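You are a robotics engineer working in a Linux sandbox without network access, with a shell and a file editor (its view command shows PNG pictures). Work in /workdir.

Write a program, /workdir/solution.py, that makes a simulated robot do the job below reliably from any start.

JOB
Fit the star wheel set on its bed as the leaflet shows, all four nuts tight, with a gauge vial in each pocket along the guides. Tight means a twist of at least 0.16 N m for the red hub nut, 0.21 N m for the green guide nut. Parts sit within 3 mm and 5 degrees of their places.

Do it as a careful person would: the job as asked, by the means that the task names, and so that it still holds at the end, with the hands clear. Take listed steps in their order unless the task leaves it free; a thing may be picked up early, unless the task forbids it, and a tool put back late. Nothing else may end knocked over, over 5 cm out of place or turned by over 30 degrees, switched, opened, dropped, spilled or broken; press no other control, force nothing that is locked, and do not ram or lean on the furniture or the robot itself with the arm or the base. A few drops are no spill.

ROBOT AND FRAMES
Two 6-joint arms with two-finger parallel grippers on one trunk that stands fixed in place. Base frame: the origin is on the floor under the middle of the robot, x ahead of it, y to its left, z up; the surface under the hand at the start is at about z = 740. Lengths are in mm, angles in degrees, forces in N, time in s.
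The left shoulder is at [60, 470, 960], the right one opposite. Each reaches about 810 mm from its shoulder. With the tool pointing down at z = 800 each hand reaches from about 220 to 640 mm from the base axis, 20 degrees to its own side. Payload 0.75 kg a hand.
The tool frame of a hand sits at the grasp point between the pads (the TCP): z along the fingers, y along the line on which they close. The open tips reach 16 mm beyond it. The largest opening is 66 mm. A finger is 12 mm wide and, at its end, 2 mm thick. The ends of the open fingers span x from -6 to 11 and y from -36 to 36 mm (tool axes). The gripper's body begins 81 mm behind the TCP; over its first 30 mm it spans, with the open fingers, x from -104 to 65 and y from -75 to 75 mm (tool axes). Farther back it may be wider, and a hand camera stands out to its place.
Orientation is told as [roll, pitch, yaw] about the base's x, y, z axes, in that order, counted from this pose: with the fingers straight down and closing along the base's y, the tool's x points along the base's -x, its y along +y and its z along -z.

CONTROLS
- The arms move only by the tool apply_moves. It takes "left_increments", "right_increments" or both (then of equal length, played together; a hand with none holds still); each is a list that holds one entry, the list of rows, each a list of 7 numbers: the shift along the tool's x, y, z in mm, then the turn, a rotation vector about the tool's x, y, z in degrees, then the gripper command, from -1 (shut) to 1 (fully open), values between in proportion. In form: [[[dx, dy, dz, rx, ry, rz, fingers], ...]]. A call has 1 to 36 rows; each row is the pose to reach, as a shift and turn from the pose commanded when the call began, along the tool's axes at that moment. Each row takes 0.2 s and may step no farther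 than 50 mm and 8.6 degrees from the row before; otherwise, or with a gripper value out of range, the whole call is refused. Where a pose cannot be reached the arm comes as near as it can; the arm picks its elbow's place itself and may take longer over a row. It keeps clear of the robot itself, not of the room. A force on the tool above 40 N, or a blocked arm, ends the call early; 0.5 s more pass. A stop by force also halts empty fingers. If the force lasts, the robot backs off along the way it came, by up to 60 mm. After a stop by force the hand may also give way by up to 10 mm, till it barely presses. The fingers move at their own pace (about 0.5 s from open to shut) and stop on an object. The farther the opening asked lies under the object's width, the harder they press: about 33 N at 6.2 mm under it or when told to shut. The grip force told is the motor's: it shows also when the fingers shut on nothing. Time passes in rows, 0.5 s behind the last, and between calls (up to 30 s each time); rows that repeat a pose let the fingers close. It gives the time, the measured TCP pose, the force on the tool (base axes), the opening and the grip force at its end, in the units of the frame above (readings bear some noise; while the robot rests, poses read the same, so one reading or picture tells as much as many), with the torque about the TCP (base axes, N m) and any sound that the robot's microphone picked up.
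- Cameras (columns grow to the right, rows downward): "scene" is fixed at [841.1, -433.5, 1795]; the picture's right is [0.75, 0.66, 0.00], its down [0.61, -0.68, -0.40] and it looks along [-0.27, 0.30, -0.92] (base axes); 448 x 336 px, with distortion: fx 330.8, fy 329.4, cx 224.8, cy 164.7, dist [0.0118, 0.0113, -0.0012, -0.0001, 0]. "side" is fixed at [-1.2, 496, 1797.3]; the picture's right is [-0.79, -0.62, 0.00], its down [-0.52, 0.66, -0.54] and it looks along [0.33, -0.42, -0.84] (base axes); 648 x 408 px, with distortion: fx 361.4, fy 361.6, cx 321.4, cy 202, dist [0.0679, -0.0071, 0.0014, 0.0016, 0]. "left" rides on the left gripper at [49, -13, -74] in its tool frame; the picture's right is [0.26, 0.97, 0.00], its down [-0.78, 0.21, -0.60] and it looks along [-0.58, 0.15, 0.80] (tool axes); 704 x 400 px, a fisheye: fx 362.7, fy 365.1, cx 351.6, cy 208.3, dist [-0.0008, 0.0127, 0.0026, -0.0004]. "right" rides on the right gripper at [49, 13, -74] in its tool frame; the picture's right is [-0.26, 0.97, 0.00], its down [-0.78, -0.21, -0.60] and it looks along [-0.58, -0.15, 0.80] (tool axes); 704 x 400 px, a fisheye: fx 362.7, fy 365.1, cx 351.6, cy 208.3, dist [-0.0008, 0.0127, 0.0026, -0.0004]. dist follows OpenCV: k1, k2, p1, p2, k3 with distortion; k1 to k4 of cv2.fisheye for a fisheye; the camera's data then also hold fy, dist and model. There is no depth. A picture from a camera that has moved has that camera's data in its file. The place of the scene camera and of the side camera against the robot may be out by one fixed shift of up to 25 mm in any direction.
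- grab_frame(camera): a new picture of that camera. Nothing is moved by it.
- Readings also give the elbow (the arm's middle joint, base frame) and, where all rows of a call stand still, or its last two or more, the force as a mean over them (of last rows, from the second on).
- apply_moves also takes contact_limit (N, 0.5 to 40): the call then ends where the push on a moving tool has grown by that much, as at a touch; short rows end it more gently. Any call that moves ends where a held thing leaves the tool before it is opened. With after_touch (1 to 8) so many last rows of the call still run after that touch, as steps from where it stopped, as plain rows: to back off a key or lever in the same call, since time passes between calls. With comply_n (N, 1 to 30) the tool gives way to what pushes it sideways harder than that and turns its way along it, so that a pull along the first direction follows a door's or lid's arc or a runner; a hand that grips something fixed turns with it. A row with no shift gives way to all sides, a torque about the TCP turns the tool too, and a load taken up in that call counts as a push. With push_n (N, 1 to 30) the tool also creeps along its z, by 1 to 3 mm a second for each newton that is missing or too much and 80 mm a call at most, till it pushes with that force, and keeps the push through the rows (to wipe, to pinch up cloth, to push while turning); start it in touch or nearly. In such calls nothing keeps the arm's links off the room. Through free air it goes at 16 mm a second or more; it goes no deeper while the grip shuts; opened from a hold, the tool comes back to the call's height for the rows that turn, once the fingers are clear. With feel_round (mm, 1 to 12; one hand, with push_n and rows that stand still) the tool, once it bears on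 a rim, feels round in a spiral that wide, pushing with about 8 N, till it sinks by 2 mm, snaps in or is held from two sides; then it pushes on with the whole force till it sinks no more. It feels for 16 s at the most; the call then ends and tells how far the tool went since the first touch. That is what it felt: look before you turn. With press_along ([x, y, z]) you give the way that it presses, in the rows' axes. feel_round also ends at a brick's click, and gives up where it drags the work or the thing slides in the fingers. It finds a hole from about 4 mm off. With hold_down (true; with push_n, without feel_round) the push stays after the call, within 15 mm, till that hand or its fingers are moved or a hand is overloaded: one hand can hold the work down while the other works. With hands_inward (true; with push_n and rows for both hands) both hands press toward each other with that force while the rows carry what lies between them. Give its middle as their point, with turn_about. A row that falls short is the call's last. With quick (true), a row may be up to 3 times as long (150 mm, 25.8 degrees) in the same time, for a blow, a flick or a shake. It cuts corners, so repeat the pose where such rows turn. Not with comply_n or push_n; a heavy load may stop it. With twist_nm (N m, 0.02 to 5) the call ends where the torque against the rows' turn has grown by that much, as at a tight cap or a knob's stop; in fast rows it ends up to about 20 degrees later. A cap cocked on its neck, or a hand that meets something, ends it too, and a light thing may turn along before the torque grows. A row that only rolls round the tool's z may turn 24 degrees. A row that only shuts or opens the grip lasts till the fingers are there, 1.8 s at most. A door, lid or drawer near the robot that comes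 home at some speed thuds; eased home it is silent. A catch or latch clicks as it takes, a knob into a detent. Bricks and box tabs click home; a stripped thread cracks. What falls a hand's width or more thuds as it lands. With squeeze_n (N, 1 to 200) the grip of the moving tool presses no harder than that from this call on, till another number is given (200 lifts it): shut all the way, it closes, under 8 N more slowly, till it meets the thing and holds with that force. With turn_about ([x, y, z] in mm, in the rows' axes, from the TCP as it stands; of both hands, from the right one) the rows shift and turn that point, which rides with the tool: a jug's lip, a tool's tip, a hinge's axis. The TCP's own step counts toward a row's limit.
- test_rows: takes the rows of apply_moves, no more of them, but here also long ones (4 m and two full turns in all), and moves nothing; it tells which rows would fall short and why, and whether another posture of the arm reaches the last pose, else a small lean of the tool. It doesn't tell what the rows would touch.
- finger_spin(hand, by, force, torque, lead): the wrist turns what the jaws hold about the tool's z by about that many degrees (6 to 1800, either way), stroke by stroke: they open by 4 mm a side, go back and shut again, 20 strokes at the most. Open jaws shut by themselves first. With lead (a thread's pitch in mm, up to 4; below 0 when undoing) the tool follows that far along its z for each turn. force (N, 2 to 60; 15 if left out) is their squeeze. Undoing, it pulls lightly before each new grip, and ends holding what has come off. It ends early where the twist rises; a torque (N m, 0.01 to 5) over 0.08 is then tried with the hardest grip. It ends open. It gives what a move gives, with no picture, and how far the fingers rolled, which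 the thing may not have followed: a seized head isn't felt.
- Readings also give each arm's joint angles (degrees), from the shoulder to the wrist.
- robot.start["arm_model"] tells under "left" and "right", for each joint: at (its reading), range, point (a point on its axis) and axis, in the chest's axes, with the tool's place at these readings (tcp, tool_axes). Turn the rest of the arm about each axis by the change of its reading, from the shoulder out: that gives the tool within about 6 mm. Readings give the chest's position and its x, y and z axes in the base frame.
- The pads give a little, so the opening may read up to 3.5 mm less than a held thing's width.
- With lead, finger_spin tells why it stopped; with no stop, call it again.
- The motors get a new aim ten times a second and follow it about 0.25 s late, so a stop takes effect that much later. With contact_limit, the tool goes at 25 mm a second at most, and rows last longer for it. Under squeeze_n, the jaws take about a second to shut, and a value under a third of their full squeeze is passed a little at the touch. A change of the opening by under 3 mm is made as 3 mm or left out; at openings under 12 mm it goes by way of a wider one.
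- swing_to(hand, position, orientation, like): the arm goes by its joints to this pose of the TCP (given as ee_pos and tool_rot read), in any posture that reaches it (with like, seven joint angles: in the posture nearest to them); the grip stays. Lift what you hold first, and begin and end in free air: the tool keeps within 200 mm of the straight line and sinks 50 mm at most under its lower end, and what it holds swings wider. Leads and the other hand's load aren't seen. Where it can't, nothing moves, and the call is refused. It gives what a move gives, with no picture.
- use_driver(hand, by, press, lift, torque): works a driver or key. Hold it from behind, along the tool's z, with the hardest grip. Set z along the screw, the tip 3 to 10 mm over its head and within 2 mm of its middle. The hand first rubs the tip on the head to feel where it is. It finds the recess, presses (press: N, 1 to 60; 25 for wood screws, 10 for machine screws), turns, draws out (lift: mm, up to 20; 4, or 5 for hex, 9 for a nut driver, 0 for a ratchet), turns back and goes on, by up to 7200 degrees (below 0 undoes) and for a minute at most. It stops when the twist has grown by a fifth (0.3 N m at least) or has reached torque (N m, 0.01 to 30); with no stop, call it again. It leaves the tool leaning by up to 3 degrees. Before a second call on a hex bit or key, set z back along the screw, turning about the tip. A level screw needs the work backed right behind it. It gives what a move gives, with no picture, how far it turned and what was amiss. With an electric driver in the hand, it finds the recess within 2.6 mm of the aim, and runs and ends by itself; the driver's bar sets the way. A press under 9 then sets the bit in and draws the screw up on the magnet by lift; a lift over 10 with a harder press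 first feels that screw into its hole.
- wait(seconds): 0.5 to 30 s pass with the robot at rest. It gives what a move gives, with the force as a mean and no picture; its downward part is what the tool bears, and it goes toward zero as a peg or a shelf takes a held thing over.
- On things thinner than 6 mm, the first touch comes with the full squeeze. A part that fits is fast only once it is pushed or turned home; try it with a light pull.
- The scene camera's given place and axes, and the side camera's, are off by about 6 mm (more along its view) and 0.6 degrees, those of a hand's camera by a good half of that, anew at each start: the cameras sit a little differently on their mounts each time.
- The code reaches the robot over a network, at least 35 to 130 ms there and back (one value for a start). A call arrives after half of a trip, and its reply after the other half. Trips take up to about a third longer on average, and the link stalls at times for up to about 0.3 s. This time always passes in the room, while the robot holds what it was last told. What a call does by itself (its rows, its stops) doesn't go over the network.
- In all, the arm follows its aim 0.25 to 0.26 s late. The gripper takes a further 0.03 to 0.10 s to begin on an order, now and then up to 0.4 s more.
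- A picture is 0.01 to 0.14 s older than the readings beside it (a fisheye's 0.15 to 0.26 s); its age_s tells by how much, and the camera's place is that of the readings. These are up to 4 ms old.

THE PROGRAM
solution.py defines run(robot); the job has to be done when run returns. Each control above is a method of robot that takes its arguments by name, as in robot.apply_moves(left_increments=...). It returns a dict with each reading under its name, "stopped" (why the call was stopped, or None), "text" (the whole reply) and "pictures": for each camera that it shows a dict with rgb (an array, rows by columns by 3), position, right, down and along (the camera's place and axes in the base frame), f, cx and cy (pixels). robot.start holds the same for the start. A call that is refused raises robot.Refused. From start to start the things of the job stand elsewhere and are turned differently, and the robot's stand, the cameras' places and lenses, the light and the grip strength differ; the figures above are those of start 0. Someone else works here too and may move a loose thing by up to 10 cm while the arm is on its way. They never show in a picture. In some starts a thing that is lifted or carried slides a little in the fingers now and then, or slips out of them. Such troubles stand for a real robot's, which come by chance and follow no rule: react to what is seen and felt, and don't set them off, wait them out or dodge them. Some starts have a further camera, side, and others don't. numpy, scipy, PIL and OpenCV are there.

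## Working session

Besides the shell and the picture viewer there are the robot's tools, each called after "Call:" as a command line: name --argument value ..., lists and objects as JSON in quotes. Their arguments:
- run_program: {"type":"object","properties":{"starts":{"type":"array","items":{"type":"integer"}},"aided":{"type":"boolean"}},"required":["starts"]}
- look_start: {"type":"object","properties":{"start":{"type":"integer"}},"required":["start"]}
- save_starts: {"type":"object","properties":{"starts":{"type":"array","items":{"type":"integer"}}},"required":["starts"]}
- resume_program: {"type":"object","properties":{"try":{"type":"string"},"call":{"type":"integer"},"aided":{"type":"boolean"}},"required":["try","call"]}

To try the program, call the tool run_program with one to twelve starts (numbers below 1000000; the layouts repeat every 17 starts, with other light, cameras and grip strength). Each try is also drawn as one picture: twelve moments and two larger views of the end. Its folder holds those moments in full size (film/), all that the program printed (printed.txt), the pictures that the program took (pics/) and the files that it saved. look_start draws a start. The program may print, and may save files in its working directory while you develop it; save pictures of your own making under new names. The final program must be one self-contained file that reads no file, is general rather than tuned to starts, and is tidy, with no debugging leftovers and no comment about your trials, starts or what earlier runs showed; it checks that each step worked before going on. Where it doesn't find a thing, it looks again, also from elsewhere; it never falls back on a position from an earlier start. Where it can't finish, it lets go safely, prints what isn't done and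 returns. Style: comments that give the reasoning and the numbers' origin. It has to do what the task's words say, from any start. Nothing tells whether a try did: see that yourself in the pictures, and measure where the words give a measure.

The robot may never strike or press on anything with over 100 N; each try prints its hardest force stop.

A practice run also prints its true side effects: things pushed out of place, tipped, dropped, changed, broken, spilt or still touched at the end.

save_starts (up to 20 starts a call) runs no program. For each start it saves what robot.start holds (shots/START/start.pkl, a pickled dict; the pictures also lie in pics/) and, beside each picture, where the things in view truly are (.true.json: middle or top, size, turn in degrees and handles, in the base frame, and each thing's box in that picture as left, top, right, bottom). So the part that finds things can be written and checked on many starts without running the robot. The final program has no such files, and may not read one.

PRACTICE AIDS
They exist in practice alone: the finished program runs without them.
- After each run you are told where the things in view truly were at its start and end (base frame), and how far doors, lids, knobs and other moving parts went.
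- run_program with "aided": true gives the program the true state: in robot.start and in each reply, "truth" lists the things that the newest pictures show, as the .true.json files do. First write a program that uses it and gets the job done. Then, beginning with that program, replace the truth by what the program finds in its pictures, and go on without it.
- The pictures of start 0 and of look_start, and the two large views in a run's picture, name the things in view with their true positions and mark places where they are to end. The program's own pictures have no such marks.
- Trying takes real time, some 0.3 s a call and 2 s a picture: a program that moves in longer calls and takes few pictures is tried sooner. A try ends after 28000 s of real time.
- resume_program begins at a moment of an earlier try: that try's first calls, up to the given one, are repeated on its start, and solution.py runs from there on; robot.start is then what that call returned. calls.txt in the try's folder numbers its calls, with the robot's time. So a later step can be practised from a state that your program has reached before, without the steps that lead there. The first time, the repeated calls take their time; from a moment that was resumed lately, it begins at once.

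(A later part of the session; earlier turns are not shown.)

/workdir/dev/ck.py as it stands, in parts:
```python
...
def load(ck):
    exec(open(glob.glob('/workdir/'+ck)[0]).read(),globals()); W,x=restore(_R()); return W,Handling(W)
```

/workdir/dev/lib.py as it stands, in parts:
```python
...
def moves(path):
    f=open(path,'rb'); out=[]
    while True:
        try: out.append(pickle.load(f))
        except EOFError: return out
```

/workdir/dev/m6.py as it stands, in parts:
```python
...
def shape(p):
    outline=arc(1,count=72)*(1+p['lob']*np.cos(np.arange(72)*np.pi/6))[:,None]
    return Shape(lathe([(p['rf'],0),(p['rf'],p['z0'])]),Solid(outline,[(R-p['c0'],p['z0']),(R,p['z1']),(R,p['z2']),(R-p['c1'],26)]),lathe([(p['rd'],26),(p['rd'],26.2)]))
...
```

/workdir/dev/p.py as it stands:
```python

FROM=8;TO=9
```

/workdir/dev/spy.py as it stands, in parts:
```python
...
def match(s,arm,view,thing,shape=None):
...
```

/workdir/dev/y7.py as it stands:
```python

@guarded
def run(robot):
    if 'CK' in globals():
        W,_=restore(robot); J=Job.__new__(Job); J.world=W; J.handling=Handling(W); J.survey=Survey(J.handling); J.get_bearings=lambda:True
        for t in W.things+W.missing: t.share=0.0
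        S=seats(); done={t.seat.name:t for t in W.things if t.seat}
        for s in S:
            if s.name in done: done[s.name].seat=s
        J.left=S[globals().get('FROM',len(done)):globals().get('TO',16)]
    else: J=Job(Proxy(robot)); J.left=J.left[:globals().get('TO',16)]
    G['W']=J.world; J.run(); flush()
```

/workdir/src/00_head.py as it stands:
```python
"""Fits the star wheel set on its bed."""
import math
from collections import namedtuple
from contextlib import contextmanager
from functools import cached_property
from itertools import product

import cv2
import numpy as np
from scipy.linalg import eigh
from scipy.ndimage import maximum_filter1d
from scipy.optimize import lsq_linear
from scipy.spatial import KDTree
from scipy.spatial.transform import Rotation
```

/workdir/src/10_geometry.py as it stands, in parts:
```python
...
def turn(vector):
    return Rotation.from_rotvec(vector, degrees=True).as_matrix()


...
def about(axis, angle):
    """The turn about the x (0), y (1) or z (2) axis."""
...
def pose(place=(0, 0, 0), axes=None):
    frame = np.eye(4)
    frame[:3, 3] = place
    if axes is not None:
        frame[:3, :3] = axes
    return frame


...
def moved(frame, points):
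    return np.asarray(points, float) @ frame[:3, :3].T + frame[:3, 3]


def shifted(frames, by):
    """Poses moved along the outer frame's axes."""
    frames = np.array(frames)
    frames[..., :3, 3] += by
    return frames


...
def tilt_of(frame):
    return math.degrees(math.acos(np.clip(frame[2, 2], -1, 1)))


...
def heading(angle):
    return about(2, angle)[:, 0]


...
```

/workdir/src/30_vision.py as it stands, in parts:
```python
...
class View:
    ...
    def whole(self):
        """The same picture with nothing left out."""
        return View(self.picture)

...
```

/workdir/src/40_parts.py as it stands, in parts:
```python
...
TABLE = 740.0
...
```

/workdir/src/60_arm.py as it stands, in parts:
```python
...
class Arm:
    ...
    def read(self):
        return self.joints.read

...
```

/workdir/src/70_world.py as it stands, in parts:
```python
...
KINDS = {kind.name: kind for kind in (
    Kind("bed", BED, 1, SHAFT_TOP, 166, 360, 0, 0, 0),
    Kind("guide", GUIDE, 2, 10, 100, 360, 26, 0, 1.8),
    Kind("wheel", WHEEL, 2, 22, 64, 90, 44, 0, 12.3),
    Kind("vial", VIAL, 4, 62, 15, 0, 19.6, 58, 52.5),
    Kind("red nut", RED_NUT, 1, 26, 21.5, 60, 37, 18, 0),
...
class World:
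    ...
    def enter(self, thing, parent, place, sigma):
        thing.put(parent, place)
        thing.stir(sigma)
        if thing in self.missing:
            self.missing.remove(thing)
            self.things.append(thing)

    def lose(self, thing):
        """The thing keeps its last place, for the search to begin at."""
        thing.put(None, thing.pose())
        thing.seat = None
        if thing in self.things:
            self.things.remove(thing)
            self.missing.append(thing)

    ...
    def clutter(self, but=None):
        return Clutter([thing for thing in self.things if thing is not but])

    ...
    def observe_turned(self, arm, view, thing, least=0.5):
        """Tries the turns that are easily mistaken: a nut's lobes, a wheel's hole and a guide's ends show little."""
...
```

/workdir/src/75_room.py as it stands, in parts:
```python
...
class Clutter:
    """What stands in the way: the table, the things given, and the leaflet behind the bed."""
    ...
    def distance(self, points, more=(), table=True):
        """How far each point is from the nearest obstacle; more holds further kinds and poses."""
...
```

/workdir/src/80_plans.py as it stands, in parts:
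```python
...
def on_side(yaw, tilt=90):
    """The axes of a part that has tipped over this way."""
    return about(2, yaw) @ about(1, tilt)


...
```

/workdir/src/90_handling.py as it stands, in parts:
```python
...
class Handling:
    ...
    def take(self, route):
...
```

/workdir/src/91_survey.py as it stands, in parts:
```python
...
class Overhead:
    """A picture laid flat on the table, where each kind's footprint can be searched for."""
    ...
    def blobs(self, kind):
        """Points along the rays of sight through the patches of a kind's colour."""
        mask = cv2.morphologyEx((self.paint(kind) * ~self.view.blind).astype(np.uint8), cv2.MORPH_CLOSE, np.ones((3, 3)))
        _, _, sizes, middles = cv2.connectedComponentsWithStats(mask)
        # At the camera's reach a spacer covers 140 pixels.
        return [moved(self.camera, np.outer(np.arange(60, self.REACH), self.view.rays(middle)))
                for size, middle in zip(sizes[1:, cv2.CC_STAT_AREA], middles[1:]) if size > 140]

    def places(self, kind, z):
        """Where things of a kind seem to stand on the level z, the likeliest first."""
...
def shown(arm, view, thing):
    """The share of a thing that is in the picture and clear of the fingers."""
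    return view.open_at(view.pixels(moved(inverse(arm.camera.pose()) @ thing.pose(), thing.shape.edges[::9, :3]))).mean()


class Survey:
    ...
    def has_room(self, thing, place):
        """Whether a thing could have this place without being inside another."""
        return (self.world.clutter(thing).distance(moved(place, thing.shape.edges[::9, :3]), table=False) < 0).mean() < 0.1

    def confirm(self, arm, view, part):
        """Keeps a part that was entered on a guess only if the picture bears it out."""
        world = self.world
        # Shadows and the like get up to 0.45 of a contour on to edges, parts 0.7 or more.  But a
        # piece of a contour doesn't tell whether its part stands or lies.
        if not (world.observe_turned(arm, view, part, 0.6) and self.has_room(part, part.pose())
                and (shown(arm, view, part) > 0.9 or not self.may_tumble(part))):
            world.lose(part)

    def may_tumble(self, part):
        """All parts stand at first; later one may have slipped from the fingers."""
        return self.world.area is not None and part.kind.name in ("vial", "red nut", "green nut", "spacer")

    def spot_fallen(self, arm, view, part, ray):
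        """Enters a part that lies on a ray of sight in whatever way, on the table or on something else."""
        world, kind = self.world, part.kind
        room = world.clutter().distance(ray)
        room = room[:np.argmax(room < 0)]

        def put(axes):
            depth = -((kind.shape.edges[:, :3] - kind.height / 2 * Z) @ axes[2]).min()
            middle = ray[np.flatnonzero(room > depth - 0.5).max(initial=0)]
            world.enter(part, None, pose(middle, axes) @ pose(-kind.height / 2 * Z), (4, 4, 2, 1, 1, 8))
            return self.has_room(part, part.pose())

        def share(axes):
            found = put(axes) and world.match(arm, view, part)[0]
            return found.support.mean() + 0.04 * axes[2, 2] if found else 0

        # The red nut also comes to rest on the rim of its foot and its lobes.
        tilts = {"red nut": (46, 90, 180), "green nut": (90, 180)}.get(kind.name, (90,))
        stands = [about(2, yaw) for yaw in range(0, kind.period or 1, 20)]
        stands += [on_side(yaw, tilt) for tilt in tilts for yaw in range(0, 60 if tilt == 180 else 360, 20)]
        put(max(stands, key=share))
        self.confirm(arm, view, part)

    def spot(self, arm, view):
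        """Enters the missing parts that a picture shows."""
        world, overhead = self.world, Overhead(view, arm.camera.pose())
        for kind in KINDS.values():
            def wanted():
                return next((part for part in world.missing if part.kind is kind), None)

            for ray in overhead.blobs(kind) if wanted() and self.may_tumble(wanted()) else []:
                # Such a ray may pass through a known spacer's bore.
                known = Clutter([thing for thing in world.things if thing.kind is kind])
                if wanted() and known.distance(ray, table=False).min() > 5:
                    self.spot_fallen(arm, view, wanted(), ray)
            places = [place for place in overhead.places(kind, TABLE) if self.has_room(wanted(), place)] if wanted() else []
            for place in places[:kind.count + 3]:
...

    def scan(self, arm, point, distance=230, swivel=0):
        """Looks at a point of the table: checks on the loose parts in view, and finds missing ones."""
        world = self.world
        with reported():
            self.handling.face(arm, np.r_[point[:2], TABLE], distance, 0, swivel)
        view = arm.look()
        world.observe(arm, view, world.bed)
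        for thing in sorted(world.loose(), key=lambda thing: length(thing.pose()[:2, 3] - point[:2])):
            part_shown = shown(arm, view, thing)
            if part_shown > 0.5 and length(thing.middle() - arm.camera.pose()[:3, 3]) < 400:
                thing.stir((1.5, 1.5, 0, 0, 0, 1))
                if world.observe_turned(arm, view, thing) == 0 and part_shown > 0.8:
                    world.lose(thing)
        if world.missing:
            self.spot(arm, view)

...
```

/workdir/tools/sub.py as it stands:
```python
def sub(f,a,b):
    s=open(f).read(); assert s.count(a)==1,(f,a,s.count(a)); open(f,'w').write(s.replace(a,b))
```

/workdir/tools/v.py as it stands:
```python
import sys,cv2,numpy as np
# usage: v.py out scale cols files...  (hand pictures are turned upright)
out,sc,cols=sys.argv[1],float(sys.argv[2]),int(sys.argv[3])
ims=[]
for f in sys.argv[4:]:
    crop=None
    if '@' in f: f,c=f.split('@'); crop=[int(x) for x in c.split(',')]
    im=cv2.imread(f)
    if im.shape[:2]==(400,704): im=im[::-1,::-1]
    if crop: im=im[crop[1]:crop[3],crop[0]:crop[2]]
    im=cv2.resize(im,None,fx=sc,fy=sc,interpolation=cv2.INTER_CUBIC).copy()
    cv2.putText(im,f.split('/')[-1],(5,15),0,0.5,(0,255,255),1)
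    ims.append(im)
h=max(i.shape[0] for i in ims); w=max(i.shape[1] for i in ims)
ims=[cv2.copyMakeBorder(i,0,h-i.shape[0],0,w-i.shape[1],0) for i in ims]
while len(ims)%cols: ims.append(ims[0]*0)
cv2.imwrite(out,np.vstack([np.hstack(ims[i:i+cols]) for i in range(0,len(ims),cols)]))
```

```bash
cd /workdir && cp src/91_survey.py old/91_survey_050.py && PYTHONPATH=tools python - <<'E'
from sub import sub
f='src/91_survey.py'
s=open(f).read()
a=s.index('    def confirm(self, arm, view, part):'); b=s.index('    def scan(self, arm, point')
new='''    def may_tumble(self, part):
        """All parts stand at first; later one may have slipped from the fingers."""
        return self.world.area is not None and part.kind.name in ("vial", "red nut", "green nut", "spacer")

    def guesses_on(self, ray, kind):
        """Poses and their doubts for a small part that lies on a ray of sight in whatever way."""
        room = self.world.clutter().distance(ray)
        room = room[:np.argmax(room < 0)]
        # The red nut also comes to rest on the rim of its foot and its lobes.
        tilts = {"red nut": (46, 90, 180), "green nut": (90, 180)}.get(kind.name, (90,))
        stands = [about(2, yaw) for yaw in range(0, kind.period or 1, 20)]
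        stands += [on_side(yaw, tilt) for tilt in tilts for yaw in range(0, 60 if tilt == 180 else 360, 20)]
        for axes in stands:
            depth = -((kind.shape.edges[:, :3] - kind.height / 2 * Z) @ axes[2]).min()
            middle = ray[np.flatnonzero(room > depth - 0.5).max(initial=0)]
            yield pose(middle, axes) @ pose(-kind.height / 2 * Z), (4, 4, 2, 1, 1, 8)

    def guesses_at(self, place, part):
        """Poses and their doubts for a part that seems to stand at a place on the table."""
        yield place, (6, 6, 0.4, 0.05, 0.05, 3)
        if self.world.area is not None and not self.may_tumble(part):
            # A flat part may have dropped on to something else, with one side or as a whole.
            edges = part.shape.edges[:, :3]
            middle = moved(place, edges.mean(0))
            for tilt, towards in product((4, 9, 14), range(0, 360, 45)):
                tipped = pose(middle, turn(tilt * heading(towards))) @ pose(-middle) @ place
                yield shifted(tipped, (TABLE - moved(tipped, edges)[:, 2].min()) * Z), (6, 6, 2, 2.5, 2.5, 3)
            yield shifted(place, 11 * Z), (6, 6, 1, 0.5, 0.5, 3)

    def try_guesses(self, arm, view, part, guesses):
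        """Enters a part by the guess that fits best, and keeps it only if the picture bears that out."""
        world = self.world

        def share(guess):
            world.enter(part, None, *guess)
            found = self.has_room(part, part.pose()) and world.match(arm, view, part)[0]
            return found.support.mean() - 0.04 * min(tilt_of(guess[0]), 1) if found else 0

        world.enter(part, None, *max(guesses, key=share))
        # Shadows and the like get up to 0.45 of a contour on to edges, parts 0.7 or more.  But a
        # piece of a contour doesn't tell whether its part stands or lies.
        if not (world.observe_turned(arm, view, part, 0.6) and self.has_room(part, part.pose())
                and (shown(arm, view, part) > 0.9 or not self.may_tumble(part))):
            world.lose(part)

    def spot(self, arm, view):
        """Enters the missing parts that a picture shows."""
        world, overhead = self.world, Overhead(view, arm.camera.pose())
        for kind in KINDS.values():
            def wanted():
                return next((part for part in world.missing if part.kind is kind), None)

            def is_free(place):
                return wanted() and any(self.has_room(wanted(), guess) for guess, _ in self.guesses_at(place, wanted()))

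            for ray in overhead.blobs(kind) if wanted() and self.may_tumble(wanted()) else []:
                # Such a ray may pass through a known spacer's bore.
                known = Clutter([thing for thing in world.things if thing.kind is kind])
                if wanted() and known.distance(ray, table=False).min() > 5:
                    self.try_guesses(arm, view, wanted(), self.guesses_on(ray, kind))
            for place in islice(filter(is_free, overhead.places(kind, TABLE) if wanted() else []), kind.count + 3):
                self.try_guesses(arm, view, wanted(), self.guesses_at(place, wanted()))

'''
open(f,'w').write(s[:a]+new+s[b:])
sub('src/00_head.py','from itertools import product','from itertools import islice, product')
E
cat src/10_geometry.py | sed -n 1,101p; cat dev/ck.py; sed -n 1,60p src/30_vision.py
```

```text
# ---------------------------------------------------------------------------------------------
# Frames.  A pose is a 4 x 4 matrix, lengths are in mm and angles in degrees.
# ---------------------------------------------------------------------------------------------

X, Y, Z = np.eye(3)
TOOL_DOWN = np.diag([-1.0, 1.0, -1.0])  # the tool's axes at roll = pitch = yaw = 0


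def turn(vector):
    return Rotation.from_rotvec(vector, degrees=True).as_matrix()


def turn_of(matrix):
    return Rotation.from_matrix(matrix).as_rotvec(degrees=True)


def about(axis, angle):
    """The turn about the x (0), y (1) or z (2) axis."""
    c, s = math.cos(math.radians(angle)), math.sin(math.radians(angle))
    i, j = (axis + 1) % 3, (axis + 2) % 3
    matrix = np.eye(3)
    matrix[i, i], matrix[i, j], matrix[j, i], matrix[j, j] = c, -s, s, c
    return matrix


def pose(place=(0, 0, 0), axes=None):
    frame = np.eye(4)
    frame[:3, 3] = place
    if axes is not None:
        frame[:3, :3] = axes
    return frame


def upright(x, y, z, yaw=0.0):
    return pose((x, y, z), about(2, yaw))


def inverse(frame):
    return pose(-frame[:3, :3].T @ frame[:3, 3], frame[:3, :3].T)


def moved(frame, points):
    return np.asarray(points, float) @ frame[:3, :3].T + frame[:3, 3]


def shifted(frames, by):
    """Poses moved along the outer frame's axes."""
    frames = np.array(frames)
    frames[..., :3, 3] += by
    return frames


def between(first, last, share):
    way = gap(last, first) * share
    return pose(first[:3, 3] + way[:3], turn(way[3:]) @ first[:3, :3])


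def nudge(six):
    """The pose of a shift (first three numbers) and a rotation vector (last three)."""
    return pose(six[:3], turn(six[3:]))


def gap(goal, now):
    """The shift and the turn, in the outer frame's axes, that lead from one pose to another."""
    return np.r_[goal[:3, 3] - now[:3, 3], turn_of(goal[:3, :3] @ now[:3, :3].T)]


def leverage(frame):
    """How small shifts and turns in a pose's own axes shift and turn the outer frame (6 x 6)."""
    axes, arm = frame[:3, :3], frame[:3, 3]
    return np.block([[axes, np.radians(np.cross(arm, axes.T)).T], [0 * axes, axes]])


def yaw_of(frame):
    return math.degrees(math.atan2(frame[1, 0] - frame[0, 1], frame[0, 0] + frame[1, 1]))


def tilt_of(frame):
    return math.degrees(math.acos(np.clip(frame[2, 2], -1, 1)))


def bearing(vector):
    return math.degrees(math.atan2(vector[1], vector[0]))


def heading(angle):
    return about(2, angle)[:, 0]


def wrap(angle, period=360.0):
    return (angle + period / 2) % period - period / 2


def unit(vectors):
    return vectors / (np.linalg.norm(vectors, axis=-1, keepdims=True) + 1e-12)


def length(vector):
    return float(np.linalg.norm(vector))


import os,sys,glob
_src=open('/workdir/solution.py').read(); os.chdir('/tmp'); exec(compile(_src,'solution.py','exec'))
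class _R: start={}; Refused=Exception
def load(ck):
    exec(open(glob.glob('/workdir/'+ck)[0]).read(),globals()); W,x=restore(_R()); return W,Handling(W)
# ---------------------------------------------------------------------------------------------
# Pictures, and fitting known shapes to their edges.
# ---------------------------------------------------------------------------------------------

class View:
    """One picture with its lens.  Points are given in the camera's own frame."""

    BINS = 8  # of the edges' directions

    def __init__(self, picture):
        self.picture, self.rgb = picture, picture["rgb"]
        self.focal = np.array([picture["f"], picture.get("fy", picture["f"])])
        self.centre = np.array([picture["cx"], picture["cy"]])
        self.dist = np.array(picture.get("dist", np.zeros(5)), float)
        self.fisheye = picture.get("model") == "fisheye"
        self.told = pose(picture["position"], Rotation.from_matrix(np.array([picture[k] for k in ("right", "down", "along")]).T).as_matrix())
        self.size = np.array(self.rgb.shape[1::-1])
        self.blind = np.zeros(self.rgb.shape[:2], bool)  # where the hand's own fingers are
        self.smooth = cv2.GaussianBlur(self.rgb.astype(np.float32), (0, 0), 0.8)

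    def pixels(self, points):
        k = self.dist
        if self.fisheye:
            off = np.hypot(points[..., 0], points[..., 1]) + 1e-9
            angle = np.arctan2(off, points[..., 2])
            bent = angle * np.polyval([k[3], k[2], k[1], k[0], 1], np.minimum(angle, 1.4) ** 2)
            return self.centre + self.focal * points[..., :2] * (bent / off)[..., None]
        x, y = (points[..., i] / np.maximum(points[..., 2], 1e-6) for i in (0, 1))
        r2 = x * x + y * y
        gain = np.polyval([k[4], k[1], k[0], 1], np.minimum(r2, 3))
        return self.centre + self.focal * np.stack([x * gain + 2 * k[2] * x * y + k[3] * (r2 + 2 * x * x),
                                                    y * gain + 2 * k[3] * x * y + k[2] * (r2 + 2 * y * y)], -1)

    def rays(self, pixels):
        pixels = np.array(pixels, float).reshape(-1, 1, 2)
        lens = np.array([[self.focal[0], 0, self.centre[0]], [0, self.focal[1], self.centre[1]], [0, 0, 1]])
        flat = (cv2.fisheye if self.fisheye else cv2).undistortPoints(pixels, lens, self.dist)[:, 0]
        return unit(np.c_[flat, np.ones(len(flat))])

    def open_at(self, pixels, margin=3):
        """Whether pixels lie in the picture and clear of the fingers."""
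        inside = ((pixels >= margin) & (pixels < self.size - 1 - margin)).all(-1)
        return inside & ~self.at(self.blind, pixels)

    def at(self, image, pixels):
        index = np.clip(np.round(pixels), 0, self.size - 1).astype(int)
        return image[index[..., 1], index[..., 0]]

    @cached_property
    def whole(self):
        """The same picture with nothing left out."""
        return View(self.picture)

    @cached_property
    def slopes(self):
        return [cv2.Sobel(self.smooth, cv2.CV_32F, dx, 1 - dx, scale=1 / 8) for dx in (1, 0)]

    @cached_property
    def grain(self):
        """The slope that noise alone gives: most of a picture is plain table and wall."""
```

```bash
cd /workdir && PYTHONPATH=tools python - <<'E'
from sub import sub
sub('src/91_survey.py','''            return found.support.mean() - 0.04 * min(tilt_of(guess[0]), 1) if found else 0
''','''            # Standing is likelier than leaning or lying, and that than being upside down.
            return found.support.mean() - np.interp(tilt_of(guess[0]), (0, 1, 90, 180), (0, 0.04, 0.04, 0.08)) if found else 0
''')
sub('dev/y7.py',"        for t in W.things+W.missing: t.share=0.0\n","        for t in W.things+W.missing: t.share=0.0\n        for a in W.arms: a.take(robot.start); a.in_step=False\n")
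E
echo "FROM=1;TO=3" > dev/p.py; sed -n 150,163p runs/050_start125/calls.txt | cut -c1-150; python tools/build.py dev/h.py runs/050_start125/ck_s1_136.txt dev/spy.py dev/p.py dev/y7.py
```

```text
150 229.1 s apply_moves
151 229.9 s apply_moves
152 231.1 s apply_moves
153 234.2 s apply_moves
154 235.3 s wait
155 236.2 s swing_to
156 237.4 s apply_moves
157 238.5 s wait
158 240.0 s swing_to
159 241.2 s apply_moves
160 242.3 s wait
161 242.4 s grab_frame
162 247.8 s swing_to
163 248.8 s wait
```

Call:
resume_program --try "050_start125" --call 161 --aided true

```text
start 125: the program ran to its end; ended at 395 s after 112 calls; force stops 0; side effects: none; picture: runs/053_start125/film.png
truly, at the start (base frame, mm): shaft collar middle [370.0, -289.0, 746.0], turned -149.0 degrees; star wheel middle [693.0, -203.0, 751.0], turned -72.0 degrees; curved guide middle [586.0, 295.0, 745.0], turned -90.0 degrees; star wheel middle [637.0, -389.0, 751.0], turned -40.0 degrees; curved guide middle [708.0, 270.0, 745.0], turned -92.0 degrees; post spacer middle [516.0, -120.0, 746.0], turned 58.0 degrees; post spacer middle [351.0, -86.0, 746.0], turned 105.0 degrees; post spacer middle [576.0, -230.0, 746.0], turned 11.0 degrees; gauge vial middle [374.0, 325.0, 771.0], turned -131.0 degrees; gauge vial middle [537.0, -175.0, 771.0], turned -12.0 degrees; gauge vial middle [449.0, -28.0, 771.0], turned 39.0 degrees; gauge vial middle [373.0, 113.0, 771.0], turned -22.0 degrees; red hub nut middle [502.0, -270.0, 753.0], turned 71.0 degrees; green guide nut middle [393.0, 380.0, 753.0], turned 72.0 degrees; green guide nut middle [442.0, 286.0, 753.0], turned 28.0 degrees; green guide nut middle [426.0, 98.0, 753.0], turned 152.0 degrees
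truly, at the end (base frame, mm): shaft collar middle [614.0, 30.0, 758.0], turned -178.0 degrees; star wheel middle [693.0, -203.0, 751.0], turned -72.0 degrees; curved guide middle [585.0, 295.0, 745.0], turned -91.0 degrees; star wheel middle [614.0, 30.0, 775.0], turned 0.0 degrees; curved guide middle [656.0, 29.0, 769.0], turned -90.0 degrees; post spacer middle [516.0, -120.0, 746.0], turned 58.0 degrees; post spacer middle [351.0, -86.0, 746.0], turned 105.0 degrees; post spacer middle [576.0, -230.0, 746.0], turned 11.0 degrees; gauge vial middle [374.0, 325.0, 771.0], turned -131.0 degrees; gauge vial middle [537.0, -175.0, 771.0], turned -12.0 degrees; gauge vial middle [449.0, -28.0, 771.0], turned 39.0 degrees; gauge vial middle [373.0, 113.0, 771.0], turned -22.0 degrees; red hub nut middle [502.0, -270.0, 753.0], turned 71.0 degrees; green guide nut middle [393.0, 380.0, 753.0], turned 72.0 degrees; green guide nut middle [442.0, 286.0, 753.0], turned 28.0 degrees; green guide nut middle [426.0, 98.0, 753.0], turned 152.0 degrees
```

```bash
cd /workdir; sed -n 1,16p runs/053_start125/out.txt | sed -e 's/\(guide 0[^|]*| \)\{4,\}/... /' | cut -c1-420; grep -n "TROUBLE\|SEATED" runs/053_start125/out.txt
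```

```text
   look 139 bed 0.64 n528 x0 [-0.0 0.3 0.2 0.0 0.1 0.1] | ... LOSE guide | NEW guide [645.0 298.2] -13 T4 mid [645.3 298.3 751.0] ([681.0, 292.0, 749.0], [737.0, 762.0], -103.0, 4)
TAKE n139 t244 guide cost 3.4 p3.0 l T4 g32 (645,298) L30 a-19 h0 c0.3 q[55, 64, -28, 38] -> l T0 g32 (618,26) L32 a17 h0 c0.0 q[62, 46, 12, 44]
   look 144 guide 0.77 n693 x1 [-0.7 -0.1 -0.3 0.1 0.3 0.2]
   look 147 guide 0.71 n613 x4 [-0.8 0.2 0.8 0.2 -0.0 -0.3]
   look 157 guide* 0.66 n466 x0 [0.9 -0.3 0.0 0.1 -0.1 1.0]
  hold err [-0.0 0.1 -1.4] [-0.0 0.3 -0.6] w 26.3 truth ([682.0, 292.0, 847.0], [835.0, 860.0], -101.0, 4)
THREAD n157 t275 the lower guide entry 48.0 l T0 g32 (618,26) L32 a17 h0 c0.0 q[62, 46, 11, 44]
     n159 rel [2.2 -1.3 128.5] tilt [-3.1 1.0] yaw -0.4 lag 0.00 q1 51.2 f [-8.2 4.5 -2.0] w 26.3
     n160 rel [-0.9 -0.7 82.9] tilt [-0.4 -0.3] yaw -0.5 lag 0.10 q1 55.1 f [-2.4 1.0 -0.5] w 26.3
   look 162 bed 0.65 n567 x2 [-0.4 -0.3 -0.3 -0.3 -0.1 -0.0] | guide* 0.67 n482 x0 [-0.0 -0.0 0.0 -0.0 0.3 0.0]
       > rel [-0.1 -1.1 83.2] tilt [-0.0 -0.4] yaw -0.5 top 83.7 
     n163 rel [-2.5 2.0 53.7] tilt [0.4 -0.5] yaw -0.5 lag -0.89 q1 56.4 f [1.2 -1.4 0.6] w 26.3
   look 165 bed 0.69 n750 x1 [-0.1 0.2 0.3 0.1 0.0 -0.0] | collar 0.80 n40 x2 [-0.2 -0.6 -1.4 -0.0 0.0 -0.0] | guide* 0.67 n483 x0 [0.1 -0.0 -0.0 0.0 -0.0 0.0]
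       > rel [-1.9 2.9 52.6] tilt [0.4 -0.4] yaw -0.2 top 53.3 
     n166 rel [-0.6 0.6 46.1] tilt [-0.7 0.4] yaw 0.3 lag -0.04 q1 56.5 f [-0.9 0.9 3.1] w 26.3
     n167 rel [0.5 0.1 43.4] tilt [-0.2 0.3] yaw 0.5 lag -0.11 q1 57.5 f [-1.6 1.2 4.0] w 26.3
46:  SEATED t330 the lower guide ([656.0, 29.0, 769.0], [764.0, 774.0], -90.0, 0)
76:  SEATED t391 the lower wheel ([614.0, 30.0, 775.0], [764.0, 786.0], 0.0, 0)
```

```bash
cd /workdir && for x in "121 489" "128 548" "134 454"; do set -- $x; echo "=== $1"; grep -B14 -A8 "^TROUBLE $2" runs/050_start$1/out.txt | cut -c1-260; done
```

```text
=== 121
       > rel [-9.2 2.2 98.9] tilt [-0.5 -0.1] top 98.9 TRUE [-16.6 1.1 97.0] 3
     n477 rel [-0.7 0.7 87.2] tilt [-2.2 -0.2] lag 0.09 q1 64.2 f [-11.7 7.0 2.0] w 18.2
   look 479 bed 0.65 n506 x31 [4.6 -3.0 0.7 -0.0 -0.1 -0.1] | wheel 0.76 n733 x34 [5.4 -4.2 -1.0 -0.1 -0.4 -0.1] | guide 0.65 n439 x25 [3.4 -3.0 0.8 -0.1 -0.3 0.7] | spacer* 0.67 n203 x0 [0.2 0.0 -0.2 0.0 -0.1 -0.0]
       > rel [-0.7 0.1 87.8] tilt [-2.3 -0.2] top 87.8 TRUE [-6.9 -1.1 86.0] 1
     n480 rel [-5.9 -1.3 82.8] tilt [-0.8 0.2] lag 0.38 q1 64.3 f [-11.0 7.0 2.0] w 18.2
     n481 rel [-0.1 0.2 102.6] tilt [-3.1 0.0] lag 1.20 q1 63.8 f [-10.7 7.2 3.6] w 18.2
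     n482 rel [-9.8 0.1 87.2] tilt [0.1 0.0] lag 0.33 q1 64.1 f [-10.8 7.1 1.9] w 18.2
     n483 rel [-2.5 -1.1 88.0] tilt [-1.8 0.0] lag 0.80 q1 64.1 f [-12.0 7.8 2.1] w 18.2
   look 485 bed 0.65 n501 x30 [5.1 -3.1 0.9 -0.0 -0.1 -0.1] | wheel 0.76 n727 x32 [6.0 -4.3 -0.9 -0.1 -0.4 -0.0] | guide 0.65 n443 x24 [3.9 -3.1 1.0 -0.1 -0.4 0.7] | spacer* 0.67 n203 x0 [0.1 0.0 -0.1 0.0 0.0 0.0]
       > rel [-1.5 -0.5 91.3] tilt [-2.1 0.0] top 91.3 TRUE [-7.7 -1.7 90.0] 2
     n486 rel [-4.6 0.7 59.4] tilt [-0.3 0.0] lag -0.00 q1 65.1 f [2.4 -2.0 1.3] w 18.2
   look 488 bed 0.65 n524 x9 [2.3 -1.4 0.3 0.1 0.1 -0.1] | wheel 0.77 n764 x6 [0.9 -1.5 -2.0 -0.0 -0.1 -0.0] | guide 0.69 n385 x1 | spacer* 0.70 n206 x0 [0.1 0.0 -0.2 -0.1 0.2 0.0]
       > rel [-7.9 0.8 57.8] tilt [-0.1 0.2] top 57.8 TRUE [-7.4 -0.3 57.0] 3
     n489 rel [9.7 0.1 106.6] tilt [-6.0 -0.1] lag 5.43 q1 64.5 f [-12.6 7.7 6.5] w 18.2
TROUBLE 489 the left arm has fallen short
   look 493 spacer* 0.67 n205 x0 [0.5 0.1 -0.4 0.2 0.2 -0.0]
   look 502 bed 0.81 n326 x1 [0.7 -0.9 0.2 -0.1 -0.1 -0.1] | spacer 0.74 n117 x0 [-1.0 -1.6 3.3 0.0 -0.0 0.0] | redN 0.92 n145 x0 [-0.1 -0.2 -0.5 -0.0 0.0 0.2] | redN 0.92 n150 x5 [-0.2 -0.2 -0.5 -0.0 0.0 -19.0] | redN 0.92 n144 x6 [-0.0 -0.3 -0.4 -0.0 0.0 19.
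TAKE n502 t683 spacer cost 0.1 p0.1 l T0 g18 (350,21) L18 a-3 h0 c0.0 q[42, 88, -3, 30] -> l T0 g18 (610,122) L18 a-1 h0 c0.0 q[63, 38, -2, 59]
   look 507 spacer 0.69 n155 x1 [-1.6 0.4 2.8 0.1 -0.1 0.0]
   look 510 spacer 0.70 n196 x2 [-1.6 -0.2 2.4 0.1 -0.2 -0.0]
   look 520 spacer* 0.68 n206 x2 [0.8 0.2 0.2 -0.0 -3.3 -0.0]
  hold err [0.0 -0.1 -1.5] [0.2 3.8 0.0] w 18.2 truth ([353.0, 15.0, 851.0], [845.0, 857.0], 49.0, 0)
THREAD n520 t702 the left spacer entry 38.0 l T4 g14 (610,122) L18 a-0 h0 c1.2 q[63, 39, -2, 58]
=== 128
   look 536 bed 0.57 n376 x2 [-0.3 0.2 0.5 -0.1 0.1 -0.0] | wheel 0.82 n576 x15 [1.0 -1.2 -1.3 0.1 -0.1 0.0] | spacer 0.76 n61 x0 [-0.3 -1.0 -0.5 -0.0 0.0 0.0] | guide 0.74 n291 x4 | guide* 0.72 n356 x25 [-0.2 0.0 1.4 -1.9 -2.5 -0.4] | guide* 0.73 n357 x2 [-0.
       > rel [-3.3 -1.2 18.6] tilt [-6.3 3.0] yaw -1.7 top 26.2 
     n537 rel [-1.2 0.0 15.5] tilt [-6.5 2.8] yaw 0.0 lag -1.00 q1 64.1 f [5.3 -4.6 -0.2] w 26.2
   look 539 bed 0.57 n385 x3 [-0.6 0.5 0.6 -0.1 0.1 -0.1] | wheel 0.82 n588 x17 [1.0 -1.1 -1.3 0.1 -0.1 0.0] | spacer 0.87 n31 x0 | guide 0.74 n290 x4 | guide* 0.74 n347 x11 [-0.3 0.0 1.0 -1.3 -1.6 -0.3]
       > rel [-1.4 0.0 16.0] tilt [-8.4 3.3] yaw -0.3 top 26.7 
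     n540 rel [-4.1 -1.4 23.1] tilt [-8.0 3.3] yaw -2.7 lag -0.57 q1 64.6 f [-8.9 4.5 0.9] w 26.2
   look 542 bed 0.60 n385 x1 [-0.2 0.1 0.2 -0.1 -0.0 -0.1] | wheel 0.80 n574 x13 [0.9 -1.2 -1.3 0.1 -0.1 0.0] | spacer 0.74 n72 x0 [-0.5 -1.2 -0.6 0.0 0.0 0.0] | guide 0.76 n323 x4 | guide* 0.77 n362 x3 [0.2 -0.0 -0.6 0.7 0.9 0.2]
       > rel [-4.0 -1.3 22.6] tilt [-6.8 3.0] yaw -2.5 top 31.0 
     n543 rel [14.0 0.3 82.3] tilt [-11.0 2.6] yaw -0.6 lag 3.83 q1 65.9 f [-15.8 10.1 4.6] w 26.0
     n544 rel [12.1 -3.1 75.9] tilt [-10.3 2.7] yaw -0.3 lag 3.74 q1 66.2 f [-16.0 11.8 4.4] w 26.0
     n545 rel [11.3 -2.8 95.2] tilt [-10.8 2.8] yaw -0.4 lag 1.47 q1 65.8 f [-4.4 2.7 -0.6] w 26.0
   look 547 bed 0.60 n234 x17 [3.5 -1.9 0.2 -0.1 -0.3 -0.2] | spacer 0.80 n93 x2 | wheel 0.87 n30 x0 | guide 0.87 n240 x1 | guide* 0.70 n382 x3 [-0.3 0.1 -0.4 0.6 0.8 0.1]
       > rel [8.3 -1.9 94.4] tilt [-9.6 2.5] yaw -0.2 top 107.1 
     n548 rel [3.5 0.4 75.7] tilt [-7.8 1.8] yaw -0.9 lag 4.04 q1 65.9 f [-14.5 9.0 2.7] w 26.0
TROUBLE 548 the left arm has fallen short
  STOP 550 stopped in row 8 (left hand): the arm was blocked; the commanded pose is now the measured one
TROUBLE 550 the left arm was stopped: stopped in row 8 (left hand): the arm was blocked; the commanded pose is now the measured one
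   look 556 guide* 0.44 n377 x27 [2.4 -0.5 -2.4 -2.8 -8.7 0.7] | guide* 0.62 n374 x18 [3.8 -0.5 -5.4 -2.3 -16.0 0.1] | guide* 0.60 n398 x23 [2.5 -0.9 0.5 -7.6 -21.3 -4.0] | guide* 0.76 n373 x3 [0.7 -0.3 1.1 -3.7 -8.1 -0.6] | guide* 0.31 n416 x10 [6.5 -1.8 -2.9
   look 565 bed 0.67 n213 x0 [0.1 -0.8 0.3 -0.1 0.0 -0.0] | guide 0.86 n585 x1 [-0.3 -2.4 -1.2 -0.0 -0.0 0.1]
TAKE n565 t771 guide cost 4.7 p2.8 l T0 g26 (518,321) L26 a-19 h0 c0.7 q[36, 104, -33, 17] -> l T0 g26 (613,35) L26 a10 h5 c1.1 q[66, 32, 4, 55]
   look 570 guide 0.84 n572 x2 [0.3 -0.4 -0.1 0.2 0.1 0.2]
   look 573 guide 0.72 n526 x2 [0.0 0.3 0.2 0.2 0.2 -0.0]
   look 580 guide* 0.69 n428 x4 [-3.3 1.4 0.2 0.3 0.0 -2.5]
=== 134
     n422 rel [-0.2 0.4 0.9] tilt [-0.2 -0.3] lag -0.29 q1 64.0 f [2.4 2.3 1.0] w 18.2
   look 424 bed 0.52 n441 x2 [-0.1 0.1 0.5 0.1 -0.0 0.0] | spacer 0.82 n16 x0 [0.4 1.1 -0.5 -0.0 0.0 -0.0] | wheel 0.85 n530 x5 [0.7 1.3 -0.9 -0.0 -0.0 0.0] | guide 0.68 n266 x9 | spacer* 0.65 n167 x0 [-0.2 0.0 0.1 0.0 -0.0 0.0]
       > rel [-0.3 0.4 0.5] tilt [-0.3 -0.1] top 0.5 TRUE [-0.4 0.1 1.0] 3
  LET GO
   look 430 bed 0.61 n537 x4 [1.2 0.3 -0.9 0.1 -0.1 -0.0] | spacer 0.83 n66 x1 | wheel 0.77 n608 x5 [0.5 1.3 -1.2 0.0 0.0 -0.1] | guide 0.74 n380 x2 | spacer 0.80 n109 x2 [-3.3 0.7 3.9 -0.0 -0.1 -0.0] | spacer 0.80 n109 x10 [-3.4 0.7 0.1 -0.0 -0.2 -0.0]
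  INSPECT [-0.3 0.3 -0.8 0.0 -0.1]
  SEATED t597 the right spacer ([614.0, -58.0, 780.0], [774.0, 786.0], 36.0, 0)
checkpoint s6 431
   look 435 bed 0.68 n267 x0 [0.6 -0.8 -0.2 -0.1 0.0 0.0] | guide 0.82 n560 x0 [-0.4 -0.3 -0.6 -0.0 -0.0 -0.1] | greenN 0.81 n147 x0 [-0.5 -0.0 1.7 0.0 -0.0 0.1] | greenN 0.81 n148 x4 [-0.4 0.2 1.5 0.0 -0.0 -17.1] | greenN 0.81 n149 x4 [-0.5 -0.2 1.7 0.0 -0.0 
TAKE n435 t605 guide cost 11.3 p0.4 l T0 g8 (601,293) L8 a-43 h0 c0.3 q[42, 85, -10, 46] -> l T0 g8 (534,331) L8 a70 h0 c0.3 q[57, 55, 6, 65]
   look 440 guide 0.73 n546 x5 [-0.4 -0.4 -0.8 -0.1 -0.4 0.1]
   look 443 guide 0.66 n605 x5 [-0.5 0.3 0.2 -0.0 -0.3 -0.1]
   look 454 guide* 0.60 n513 x1 [0.5 -0.2 -0.1 0.2 -0.3 0.5] | guide* 0.59 n514 x0 [0.2 0.0 -0.2 0.1 -0.2 -0.0] | guide* 0.64 n505 x4 [0.6 -1.1 3.1 5.5 3.4 0.5] | guide* 0.60 n513 x2 [0.4 -0.8 -0.1 -6.5 -2.6 -0.0] | guide* 0.64 n505 x9 [0.5 -0.6 3.0 13.0 6.2 0
  hold err [-0.4 0.2 -1.5] [0.2 0.5 -0.5] w 25.8 truth ([556.0, 291.0, 848.0], [843.0, 853.0], 93.0, 0)
TROUBLE 454 no hand gets a guide there
   look 458 guide* 0.60 n515 x0 [0.2 -0.1 -0.2 0.1 -0.2 0.1]
   look 467 bed 0.67 n266 x0 [0.1 -0.3 -0.4 -0.0 0.1 0.0] | guide 0.81 n557 x1 [0.5 -0.6 -0.8 -0.0 -0.0 0.2] | greenN 0.82 n148 x0 [-0.8 -0.1 1.4 0.0 -0.0 -0.3] | greenN 0.81 n147 x5 [-1.0 0.1 1.8 0.0 -0.0 -17.9] | greenN 0.82 n148 x4 [-0.7 -0.4 1.5 0.0 -0.0 1
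TAKE n467 t647 guide cost 11.2 p0.4 l T0 g8 (599,295) L8 a-42 h0 c0.2 q[42, 86, -10, 46] -> l T0 g8 (534,331) L8 a70 h0 c0.3 q[57, 55, 6, 65]
   look 472 guide 0.73 n553 x4 [-0.6 -0.2 -0.2 -0.0 -0.3 0.1]
   look 475 guide 0.65 n583 x4 [0.3 0.5 -0.1 0.0 -0.4 -0.2]
   look 483 guide* 0.61 n497 x5 [1.2 -2.0 -1.8 1.9 -0.1 1.3]
  hold err [0.8 0.1 0.3] [0.5 2.6 -1.1] w 25.8 truth ([553.0, 292.0, 848.0], [840.0, 856.0], 94.0, 2)
PUT n483 t664 l T0 g5 (534,331) L5 a68 h0 c0.2 q[58, 53, 4, 67]
```

```bash
cd /workdir && cat > /tmp/mv.py <<'E'
import pickle,sys,numpy as np
np.set_printoptions(precision=1,suppress=True,linewidth=200)
f=open(sys.argv[1]+'/moves.pkl','rb'); a,b=map(int,sys.argv[2:4])
while True:
    try: n,side,before,read,cmd,held,force,tq,op,seat=pickle.load(f)
    except EOFError: break
    if a<=n<=b: print(n,side[0],'read',read,'cmd-read',cmd-read,'F',force)
E
python /tmp/mv.py runs/050_start121 468 492; python /tmp/mv.py runs/050_start128 530 552; grep -B22 "^TROUBLE 489" runs/050_start121/out.txt | head -9 | cut -c1-250; cat src/45_kinematics.py
```

```text
468 l read [-32.1  67.   25.7  -1.9  69.9  -4.3] cmd-read [ 0.1 -0.  -0.2 -0.2 -0.2  0. ] F [-9.5  5.7  0.9]
471 l read [-32.1  64.3  18.9  -2.1  74.2  -4.4] cmd-read [ 0.2  5.4  1.2  0.  -1.   0.4] F [-21.6  14.3   6. ]
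472 l read [-31.9  64.9  20.3  -2.1  77.7  -3.7] cmd-read [ 0.1  4.8 -0.4  0.1 -0.1  0.1] F [-20.5  11.6   4.8]
473 l read [-32.3  64.9  14.4  -2.   80.2  -4.2] cmd-read [ 0.3  0.6  5.8  0.  -3.6  0.2] F [-6.8  4.6  6. ]
474 l read [-31.9  63.8  17.6  -2.   82.1  -4. ] cmd-read [ 0.2  1.6  2.6  0.  -1.6  0.3] F [-13.8   7.6   4.3]
477 l read [-32.   64.2  18.9  -2.1  78.5  -3.6] cmd-read [-0.1  0.1  1.9 -0.1 -1.5 -0.1] F [-11.7   7.    2. ]
480 l read [-32.1  64.3  19.2  -2.4  79.6  -3.9] cmd-read [ 0.2  0.4  1.6  0.  -1.3 -0. ] F [-11.   7.   2.]
481 l read [-32.   63.8  16.8  -2.2  80.2  -3.9] cmd-read [ 0.1  1.2  4.   0.  -2.6 -0. ] F [-10.7   7.2   3.6]
482 l read [-32.   64.1  18.7  -2.2  81.2  -4. ] cmd-read [ 0.1  0.3  2.1 -0.  -1.7  0.1] F [-10.8   7.1   1.9]
483 l read [-32.1  64.1  18.9  -2.3  79.1  -3.8] cmd-read [ 0.2  0.8  1.9  0.1 -1.5 -0.1] F [-12.    7.8   2.1]
486 l read [-31.9  65.1  22.1  -2.3  76.4  -3.8] cmd-read [ 0.  -0.  -1.5  0.1  0.6 -0.2] F [ 2.4 -2.   1.3]
489 l read [-32.1  64.5  15.2  -2.1  77.9  -3.9] cmd-read [-0.1  5.4 -0.  -0.  -0.9 -0.2] F [-12.6   7.7   6.5]
491 l read [-56.1  31.1  84.8  -3.6  44.7  -0.3] cmd-read [-0.4 -2.7  0.3  0.2 -0.6 -0.1] F [ 4.6 -5.5 -1. ]
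531 l read [-33.   63.2  34.6   5.6  54.3 -18.4] cmd-read [ 0.2 -0.8 -1.1 -0.2  0.4  0.6] F [-1.9  1.2 -1.4]
534 l read [-33.   64.3  32.8   5.   55.4 -17.5] cmd-read [ 0.3 -1.2  0.1  0.2  0.   0.2] F [ 6.  -5.9  7.4]
537 l read [-33.2  64.1  33.8   6.3  54.7 -20. ] cmd-read [ 0.3 -1.  -0.6  0.1  0.3  0.6] F [ 5.3 -4.6 -0.2]
540 l read [-32.9  64.6  31.3   4.7  56.8 -16.5] cmd-read [ 0.5 -0.6 -1.   0.1 -0.4  0.3] F [-8.9  4.5  0.9]
543 l read [-33.2  65.9  18.4   6.8  64.7 -18. ] cmd-read [ 0.1  3.8 -0.2  0.  -0.3 -0.4] F [-15.8  10.1   4.6]
544 l read [-33.5  66.2  18.9   6.9  64.7 -18.7] cmd-read [ 0.1  3.7  0.2 -0.1 -0.7  0.1] F [-16.   11.8   4.4]
545 l read [-33.5  65.8  16.2   6.7  67.2 -18.1] cmd-read [ 0.1  1.5 -3.7 -0.1  1.3  0.2] F [-4.4  2.7 -0.6]
548 l read [-33.3  65.9  18.7   6.5  66.4 -17.3] cmd-read [ 0.1  4.  -2.5 -0.   1.1  0. ] F [-14.5   9.    2.7]
550 l read [-28.1  65.2  33.    1.9  59.9  -9.2] cmd-read [ 23.4 -45.8  69.2 -19.3 -30.1  37.4] F [-5.2  3.6 -1.6]
552 l read [-28.2  65.2  32.4   2.2  60.4  -9.3] cmd-read [-0.  -1.8  0.   0.  -0.5  0. ] F [ 4.5 -2.4 -1.7]
     n468 rel [1.3 0.0 21.9] tilt [-0.6 -0.1] lag -0.04 q1 67.0 f [-9.5 5.7 0.9] w 18.2
   look 470 bed 0.64 n433 x5 [1.3 -0.9 0.4 -0.1 -0.2 0.1] | wheel 0.77 n768 x13 [1.2 -1.5 -1.6 0.1 -0.0 -0.1] | guide 0.62 n397 x3 | spacer* 0.71 n199 x0 [-0.4 -0.1 0.4 -0.0 -0.6 0.0]
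       > rel [-0.4 0.1 22.2] tilt [-1.1 -0.0] top 22.2 TRUE [0.3 -1.2 22.0] 2
     n471 rel [14.0 -1.1 90.4] tilt [-6.3 0.2] lag 5.41 q1 64.3 f [-21.6 14.3 6.0] w 18.2
     n472 rel [-4.2 1.2 71.3] tilt [-0.8 -0.0] lag 4.83 q1 64.9 f [-20.5 11.6 4.8] w 18.2
     n473 rel [4.4 -2.3 105.2] tilt [-4.2 0.0] lag 0.62 q1 64.9 f [-6.8 4.6 6.0] w 18.2
     n474 rel [-10.1 1.7 96.2] tilt [-0.1 -0.1] lag 1.61 q1 63.8 f [-13.8 7.6 4.3] w 18.2
   look 476 bed 0.70 n547 x47 [5.8 -3.5 -1.0 -0.0 -0.2 -0.1] | wheel 0.70 n733 x40 [6.4 -4.5 -2.5 -0.0 -0.4 -0.0] | guide 0.63 n434 x27 [4.3 -3.5 -0.9 -0.1 -0.3 0.6] | spacer* 0.70 n204 x0 [0.4 -0.0 -0.3 0.1 -0.1 -0.0]
       > rel [-9.2 2.2 98.9] tilt [-0.5 -0.1] top 98.9 TRUE [-16.6 1.1 97.0] 3


# ---------------------------------------------------------------------------------------------
# An arm's links, from robot.start["arm_model"].  Its six angles are those of the waist, the
# shoulder, the elbow, the forearm's roll, the wrist's bend and the wrist's roll.
# ---------------------------------------------------------------------------------------------

UPPER_ARM = np.array([59.55, 0.0, 300.0])
FOREARM, HAND = 300.0, 199.74
LOWEST, HIGHEST = np.array([-175, -104, 2, -175, -105, -175.0]), np.array([175, 70, 178, 175, 126, 175.0])
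FARTHEST = HIGHEST + (0, 0.35, 0, 0, 0, 0)  # as read: stretched out, the arm sags beyond the command


def links(angles):
    """The joints' points and axes, and the tool's pose, all from the shoulder."""
    waist = about(2, angles[0])
    elbow = waist @ about(1, angles[1]) @ UPPER_ARM
    forearm = waist @ about(1, angles[1] + angles[2] - 90)
    wrist = elbow + FOREARM * forearm[:, 0]
    rolled = forearm @ about(0, angles[3])
    hand = rolled @ about(1, angles[4]) @ about(0, angles[5])
    return (np.array([0 * Z, 0 * Z, elbow, wrist, wrist, wrist]),
            np.array([Z, waist[:, 1], waist[:, 1], forearm[:, 0], rolled[:, 1], hand[:, 0]]),
            pose(wrist + HAND * hand[:, 0], hand @ about(1, 90)))


def rates(angles, point):
    """How a point on the tool shifts and turns for a degree of each joint (6 x 6)."""
    points, axes, _ = links(angles)
    return np.c_[np.radians(np.cross(axes, point - points)), axes].T


def angles_for(tools, roll=0.0):
    """The angles that put the tool at each pose, elbow up; not numbers where it is too far.

    Of the wrist's two ways there, it is the one whose forearm is rolled nearer to roll.
    """
    wrist = tools[..., :3, 3] - HAND * tools[..., :3, 2]
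    span, upper = np.linalg.norm(wrist, axis=-1), length(UPPER_ARM)
    span = np.where((span > 150) & (span < upper + FOREARM), span, np.nan)
    crank = math.atan2(UPPER_ARM[0], UPPER_ARM[2])
    lift = np.arccos((span ** 2 + upper ** 2 - FOREARM ** 2) / (2 * upper * span)) + np.arcsin(wrist[..., 2] / span)
    bend = np.arccos((span ** 2 - upper ** 2 - FOREARM ** 2) / (2 * upper * FOREARM))
    waist, dip = np.arctan2(wrist[..., 1], wrist[..., 0]), bend - lift
    ahead = np.stack([np.cos(waist) * np.cos(dip), np.sin(waist) * np.cos(dip), -np.sin(dip)], -1)
    aside = np.stack([-np.sin(waist), np.cos(waist), 0 * waist], -1)
    rest = np.stack([ahead, aside, np.cross(ahead, aside)], -2) @ tools[..., :3, :3] @ about(1, -90)
    side = np.where(rest[..., 1, 0] * np.sin(np.radians(roll)) >= rest[..., 2, 0] * np.cos(np.radians(roll)), 1, -1)
    return np.degrees(np.stack([waist, np.pi / 2 - crank - lift, bend + crank,
                                np.arctan2(side * rest[..., 1, 0], -side * rest[..., 2, 0]),
                                side * np.arccos(np.clip(rest[..., 0, 0], -1, 1)),
                                np.arctan2(side * rest[..., 0, 1], side * rest[..., 0, 2])], -1))


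def tool_axes(azimuth, lean):
    """The fingers point along azimuth, lean away from straight down, and close level."""
    return about(2, azimuth) @ about(1, -lean) @ TOOL_DOWN


def azimuth_of(tool):
    return wrap(bearing(tool[:3, 1]) - 90)


def tool_for(point, target, azimuth, lean):
    """The pose that puts a point of the tool on a target."""
    return pose(target, tool_axes(azimuth, lean)) @ pose(np.negative(point))
```

```bash
cd /workdir && ls runs/050_start121/s04[67]*.jpg runs/050_start128/s05[345]*.jpg; sed -n 466,492p runs/050_start121/calls.txt; python tools/v.py /tmp/a.png 0.6 2 runs/050_start121/s0470.jpg runs/050_start121/s0476.jpg runs/050_start128/s0542.jpg runs/050_start128/s0547.jpg; grep -B40 "^TROUBLE 489" runs/050_start121/out.txt | grep "THREAD\|TAKE" | cut -c1-200; grep -B70 "^TROUBLE 548" runs/050_start128/out.txt | grep "THREAD\|TAKE" | cut -c1-200
```

```text
runs/050_start121/s0461.jpg
runs/050_start121/s0464.jpg
runs/050_start121/s0467.jpg
runs/050_start121/s0470.jpg
runs/050_start121/s0476.jpg
runs/050_start121/s0479.jpg
runs/050_start128/s0530.jpg
runs/050_start128/s0533.jpg
runs/050_start128/s0536.jpg
runs/050_start128/s0539.jpg
runs/050_start128/s0542.jpg
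runs/050_start128/s0547.jpg
runs/050_start128/s0556.jpg
466 630.8 s wait
467 630.8 s grab_frame
468 633.2 s apply_moves
469 634.2 s wait
470 634.3 s grab_frame
471 636.5 s apply_moves
472 638.3 s apply_moves
473 640.3 s apply_moves
474 642.1 s apply_moves
475 643.1 s wait
476 643.2 s grab_frame
477 646.0 s apply_moves
478 647.0 s wait
479 647.1 s grab_frame
480 649.2 s apply_moves
481 651.0 s apply_moves
482 652.8 s apply_moves
483 654.6 s apply_moves
484 655.6 s wait
485 655.7 s grab_frame
486 658.7 s apply_moves
487 659.7 s wait
488 659.8 s grab_frame
489 662.4 s apply_moves
490 663.4 s wait
491 668.2 s apply_moves
492 669.2 s wait
TAKE n440 t599 spacer cost 0.1 p0.1 l T0 g18 (351,22) L18 a-3 h0 c0.0 q[42, 89, -4, 30] -> l T0 g18 (609,122) L18 a-0 h0 c0.0 q[63, 38, -2, 59]
THREAD n458 t619 the left spacer entry 38.0 l T0 g18 (609,122) L18 a-0 h0 c0.0 q[62, 40, -2, 58]
TAKE n466 t629 spacer cost 1.2 p0.2 r T0 g32 (361,-295) L32 a96 h0 c1.0 q[33, 114, 35, 54] -> r T0 g32 (613,-53) L32 a-1 h0 c0.1 q[63, 42, -4, 44]
THREAD n480 t647 the right spacer entry 38.0 r T0 g30 (613,-53) L30 a-0 h0 c0.4 q[66, 36, -3, 49]
TAKE n507 t684 guide cost 3.6 p2.7 l T0 g26 (522,322) L26 a-16 h0 c0.5 q[36, 104, -31, 16] -> l T0 g26 (612,35) L26 a10 h0 c0.4 q[66, 32, 4, 55]
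THREAD n521 t701 the upper guide entry 26.0 l T0 g26 (612,35) L26 a11 h0 c0.5 q[66, 32, 5, 55]
```

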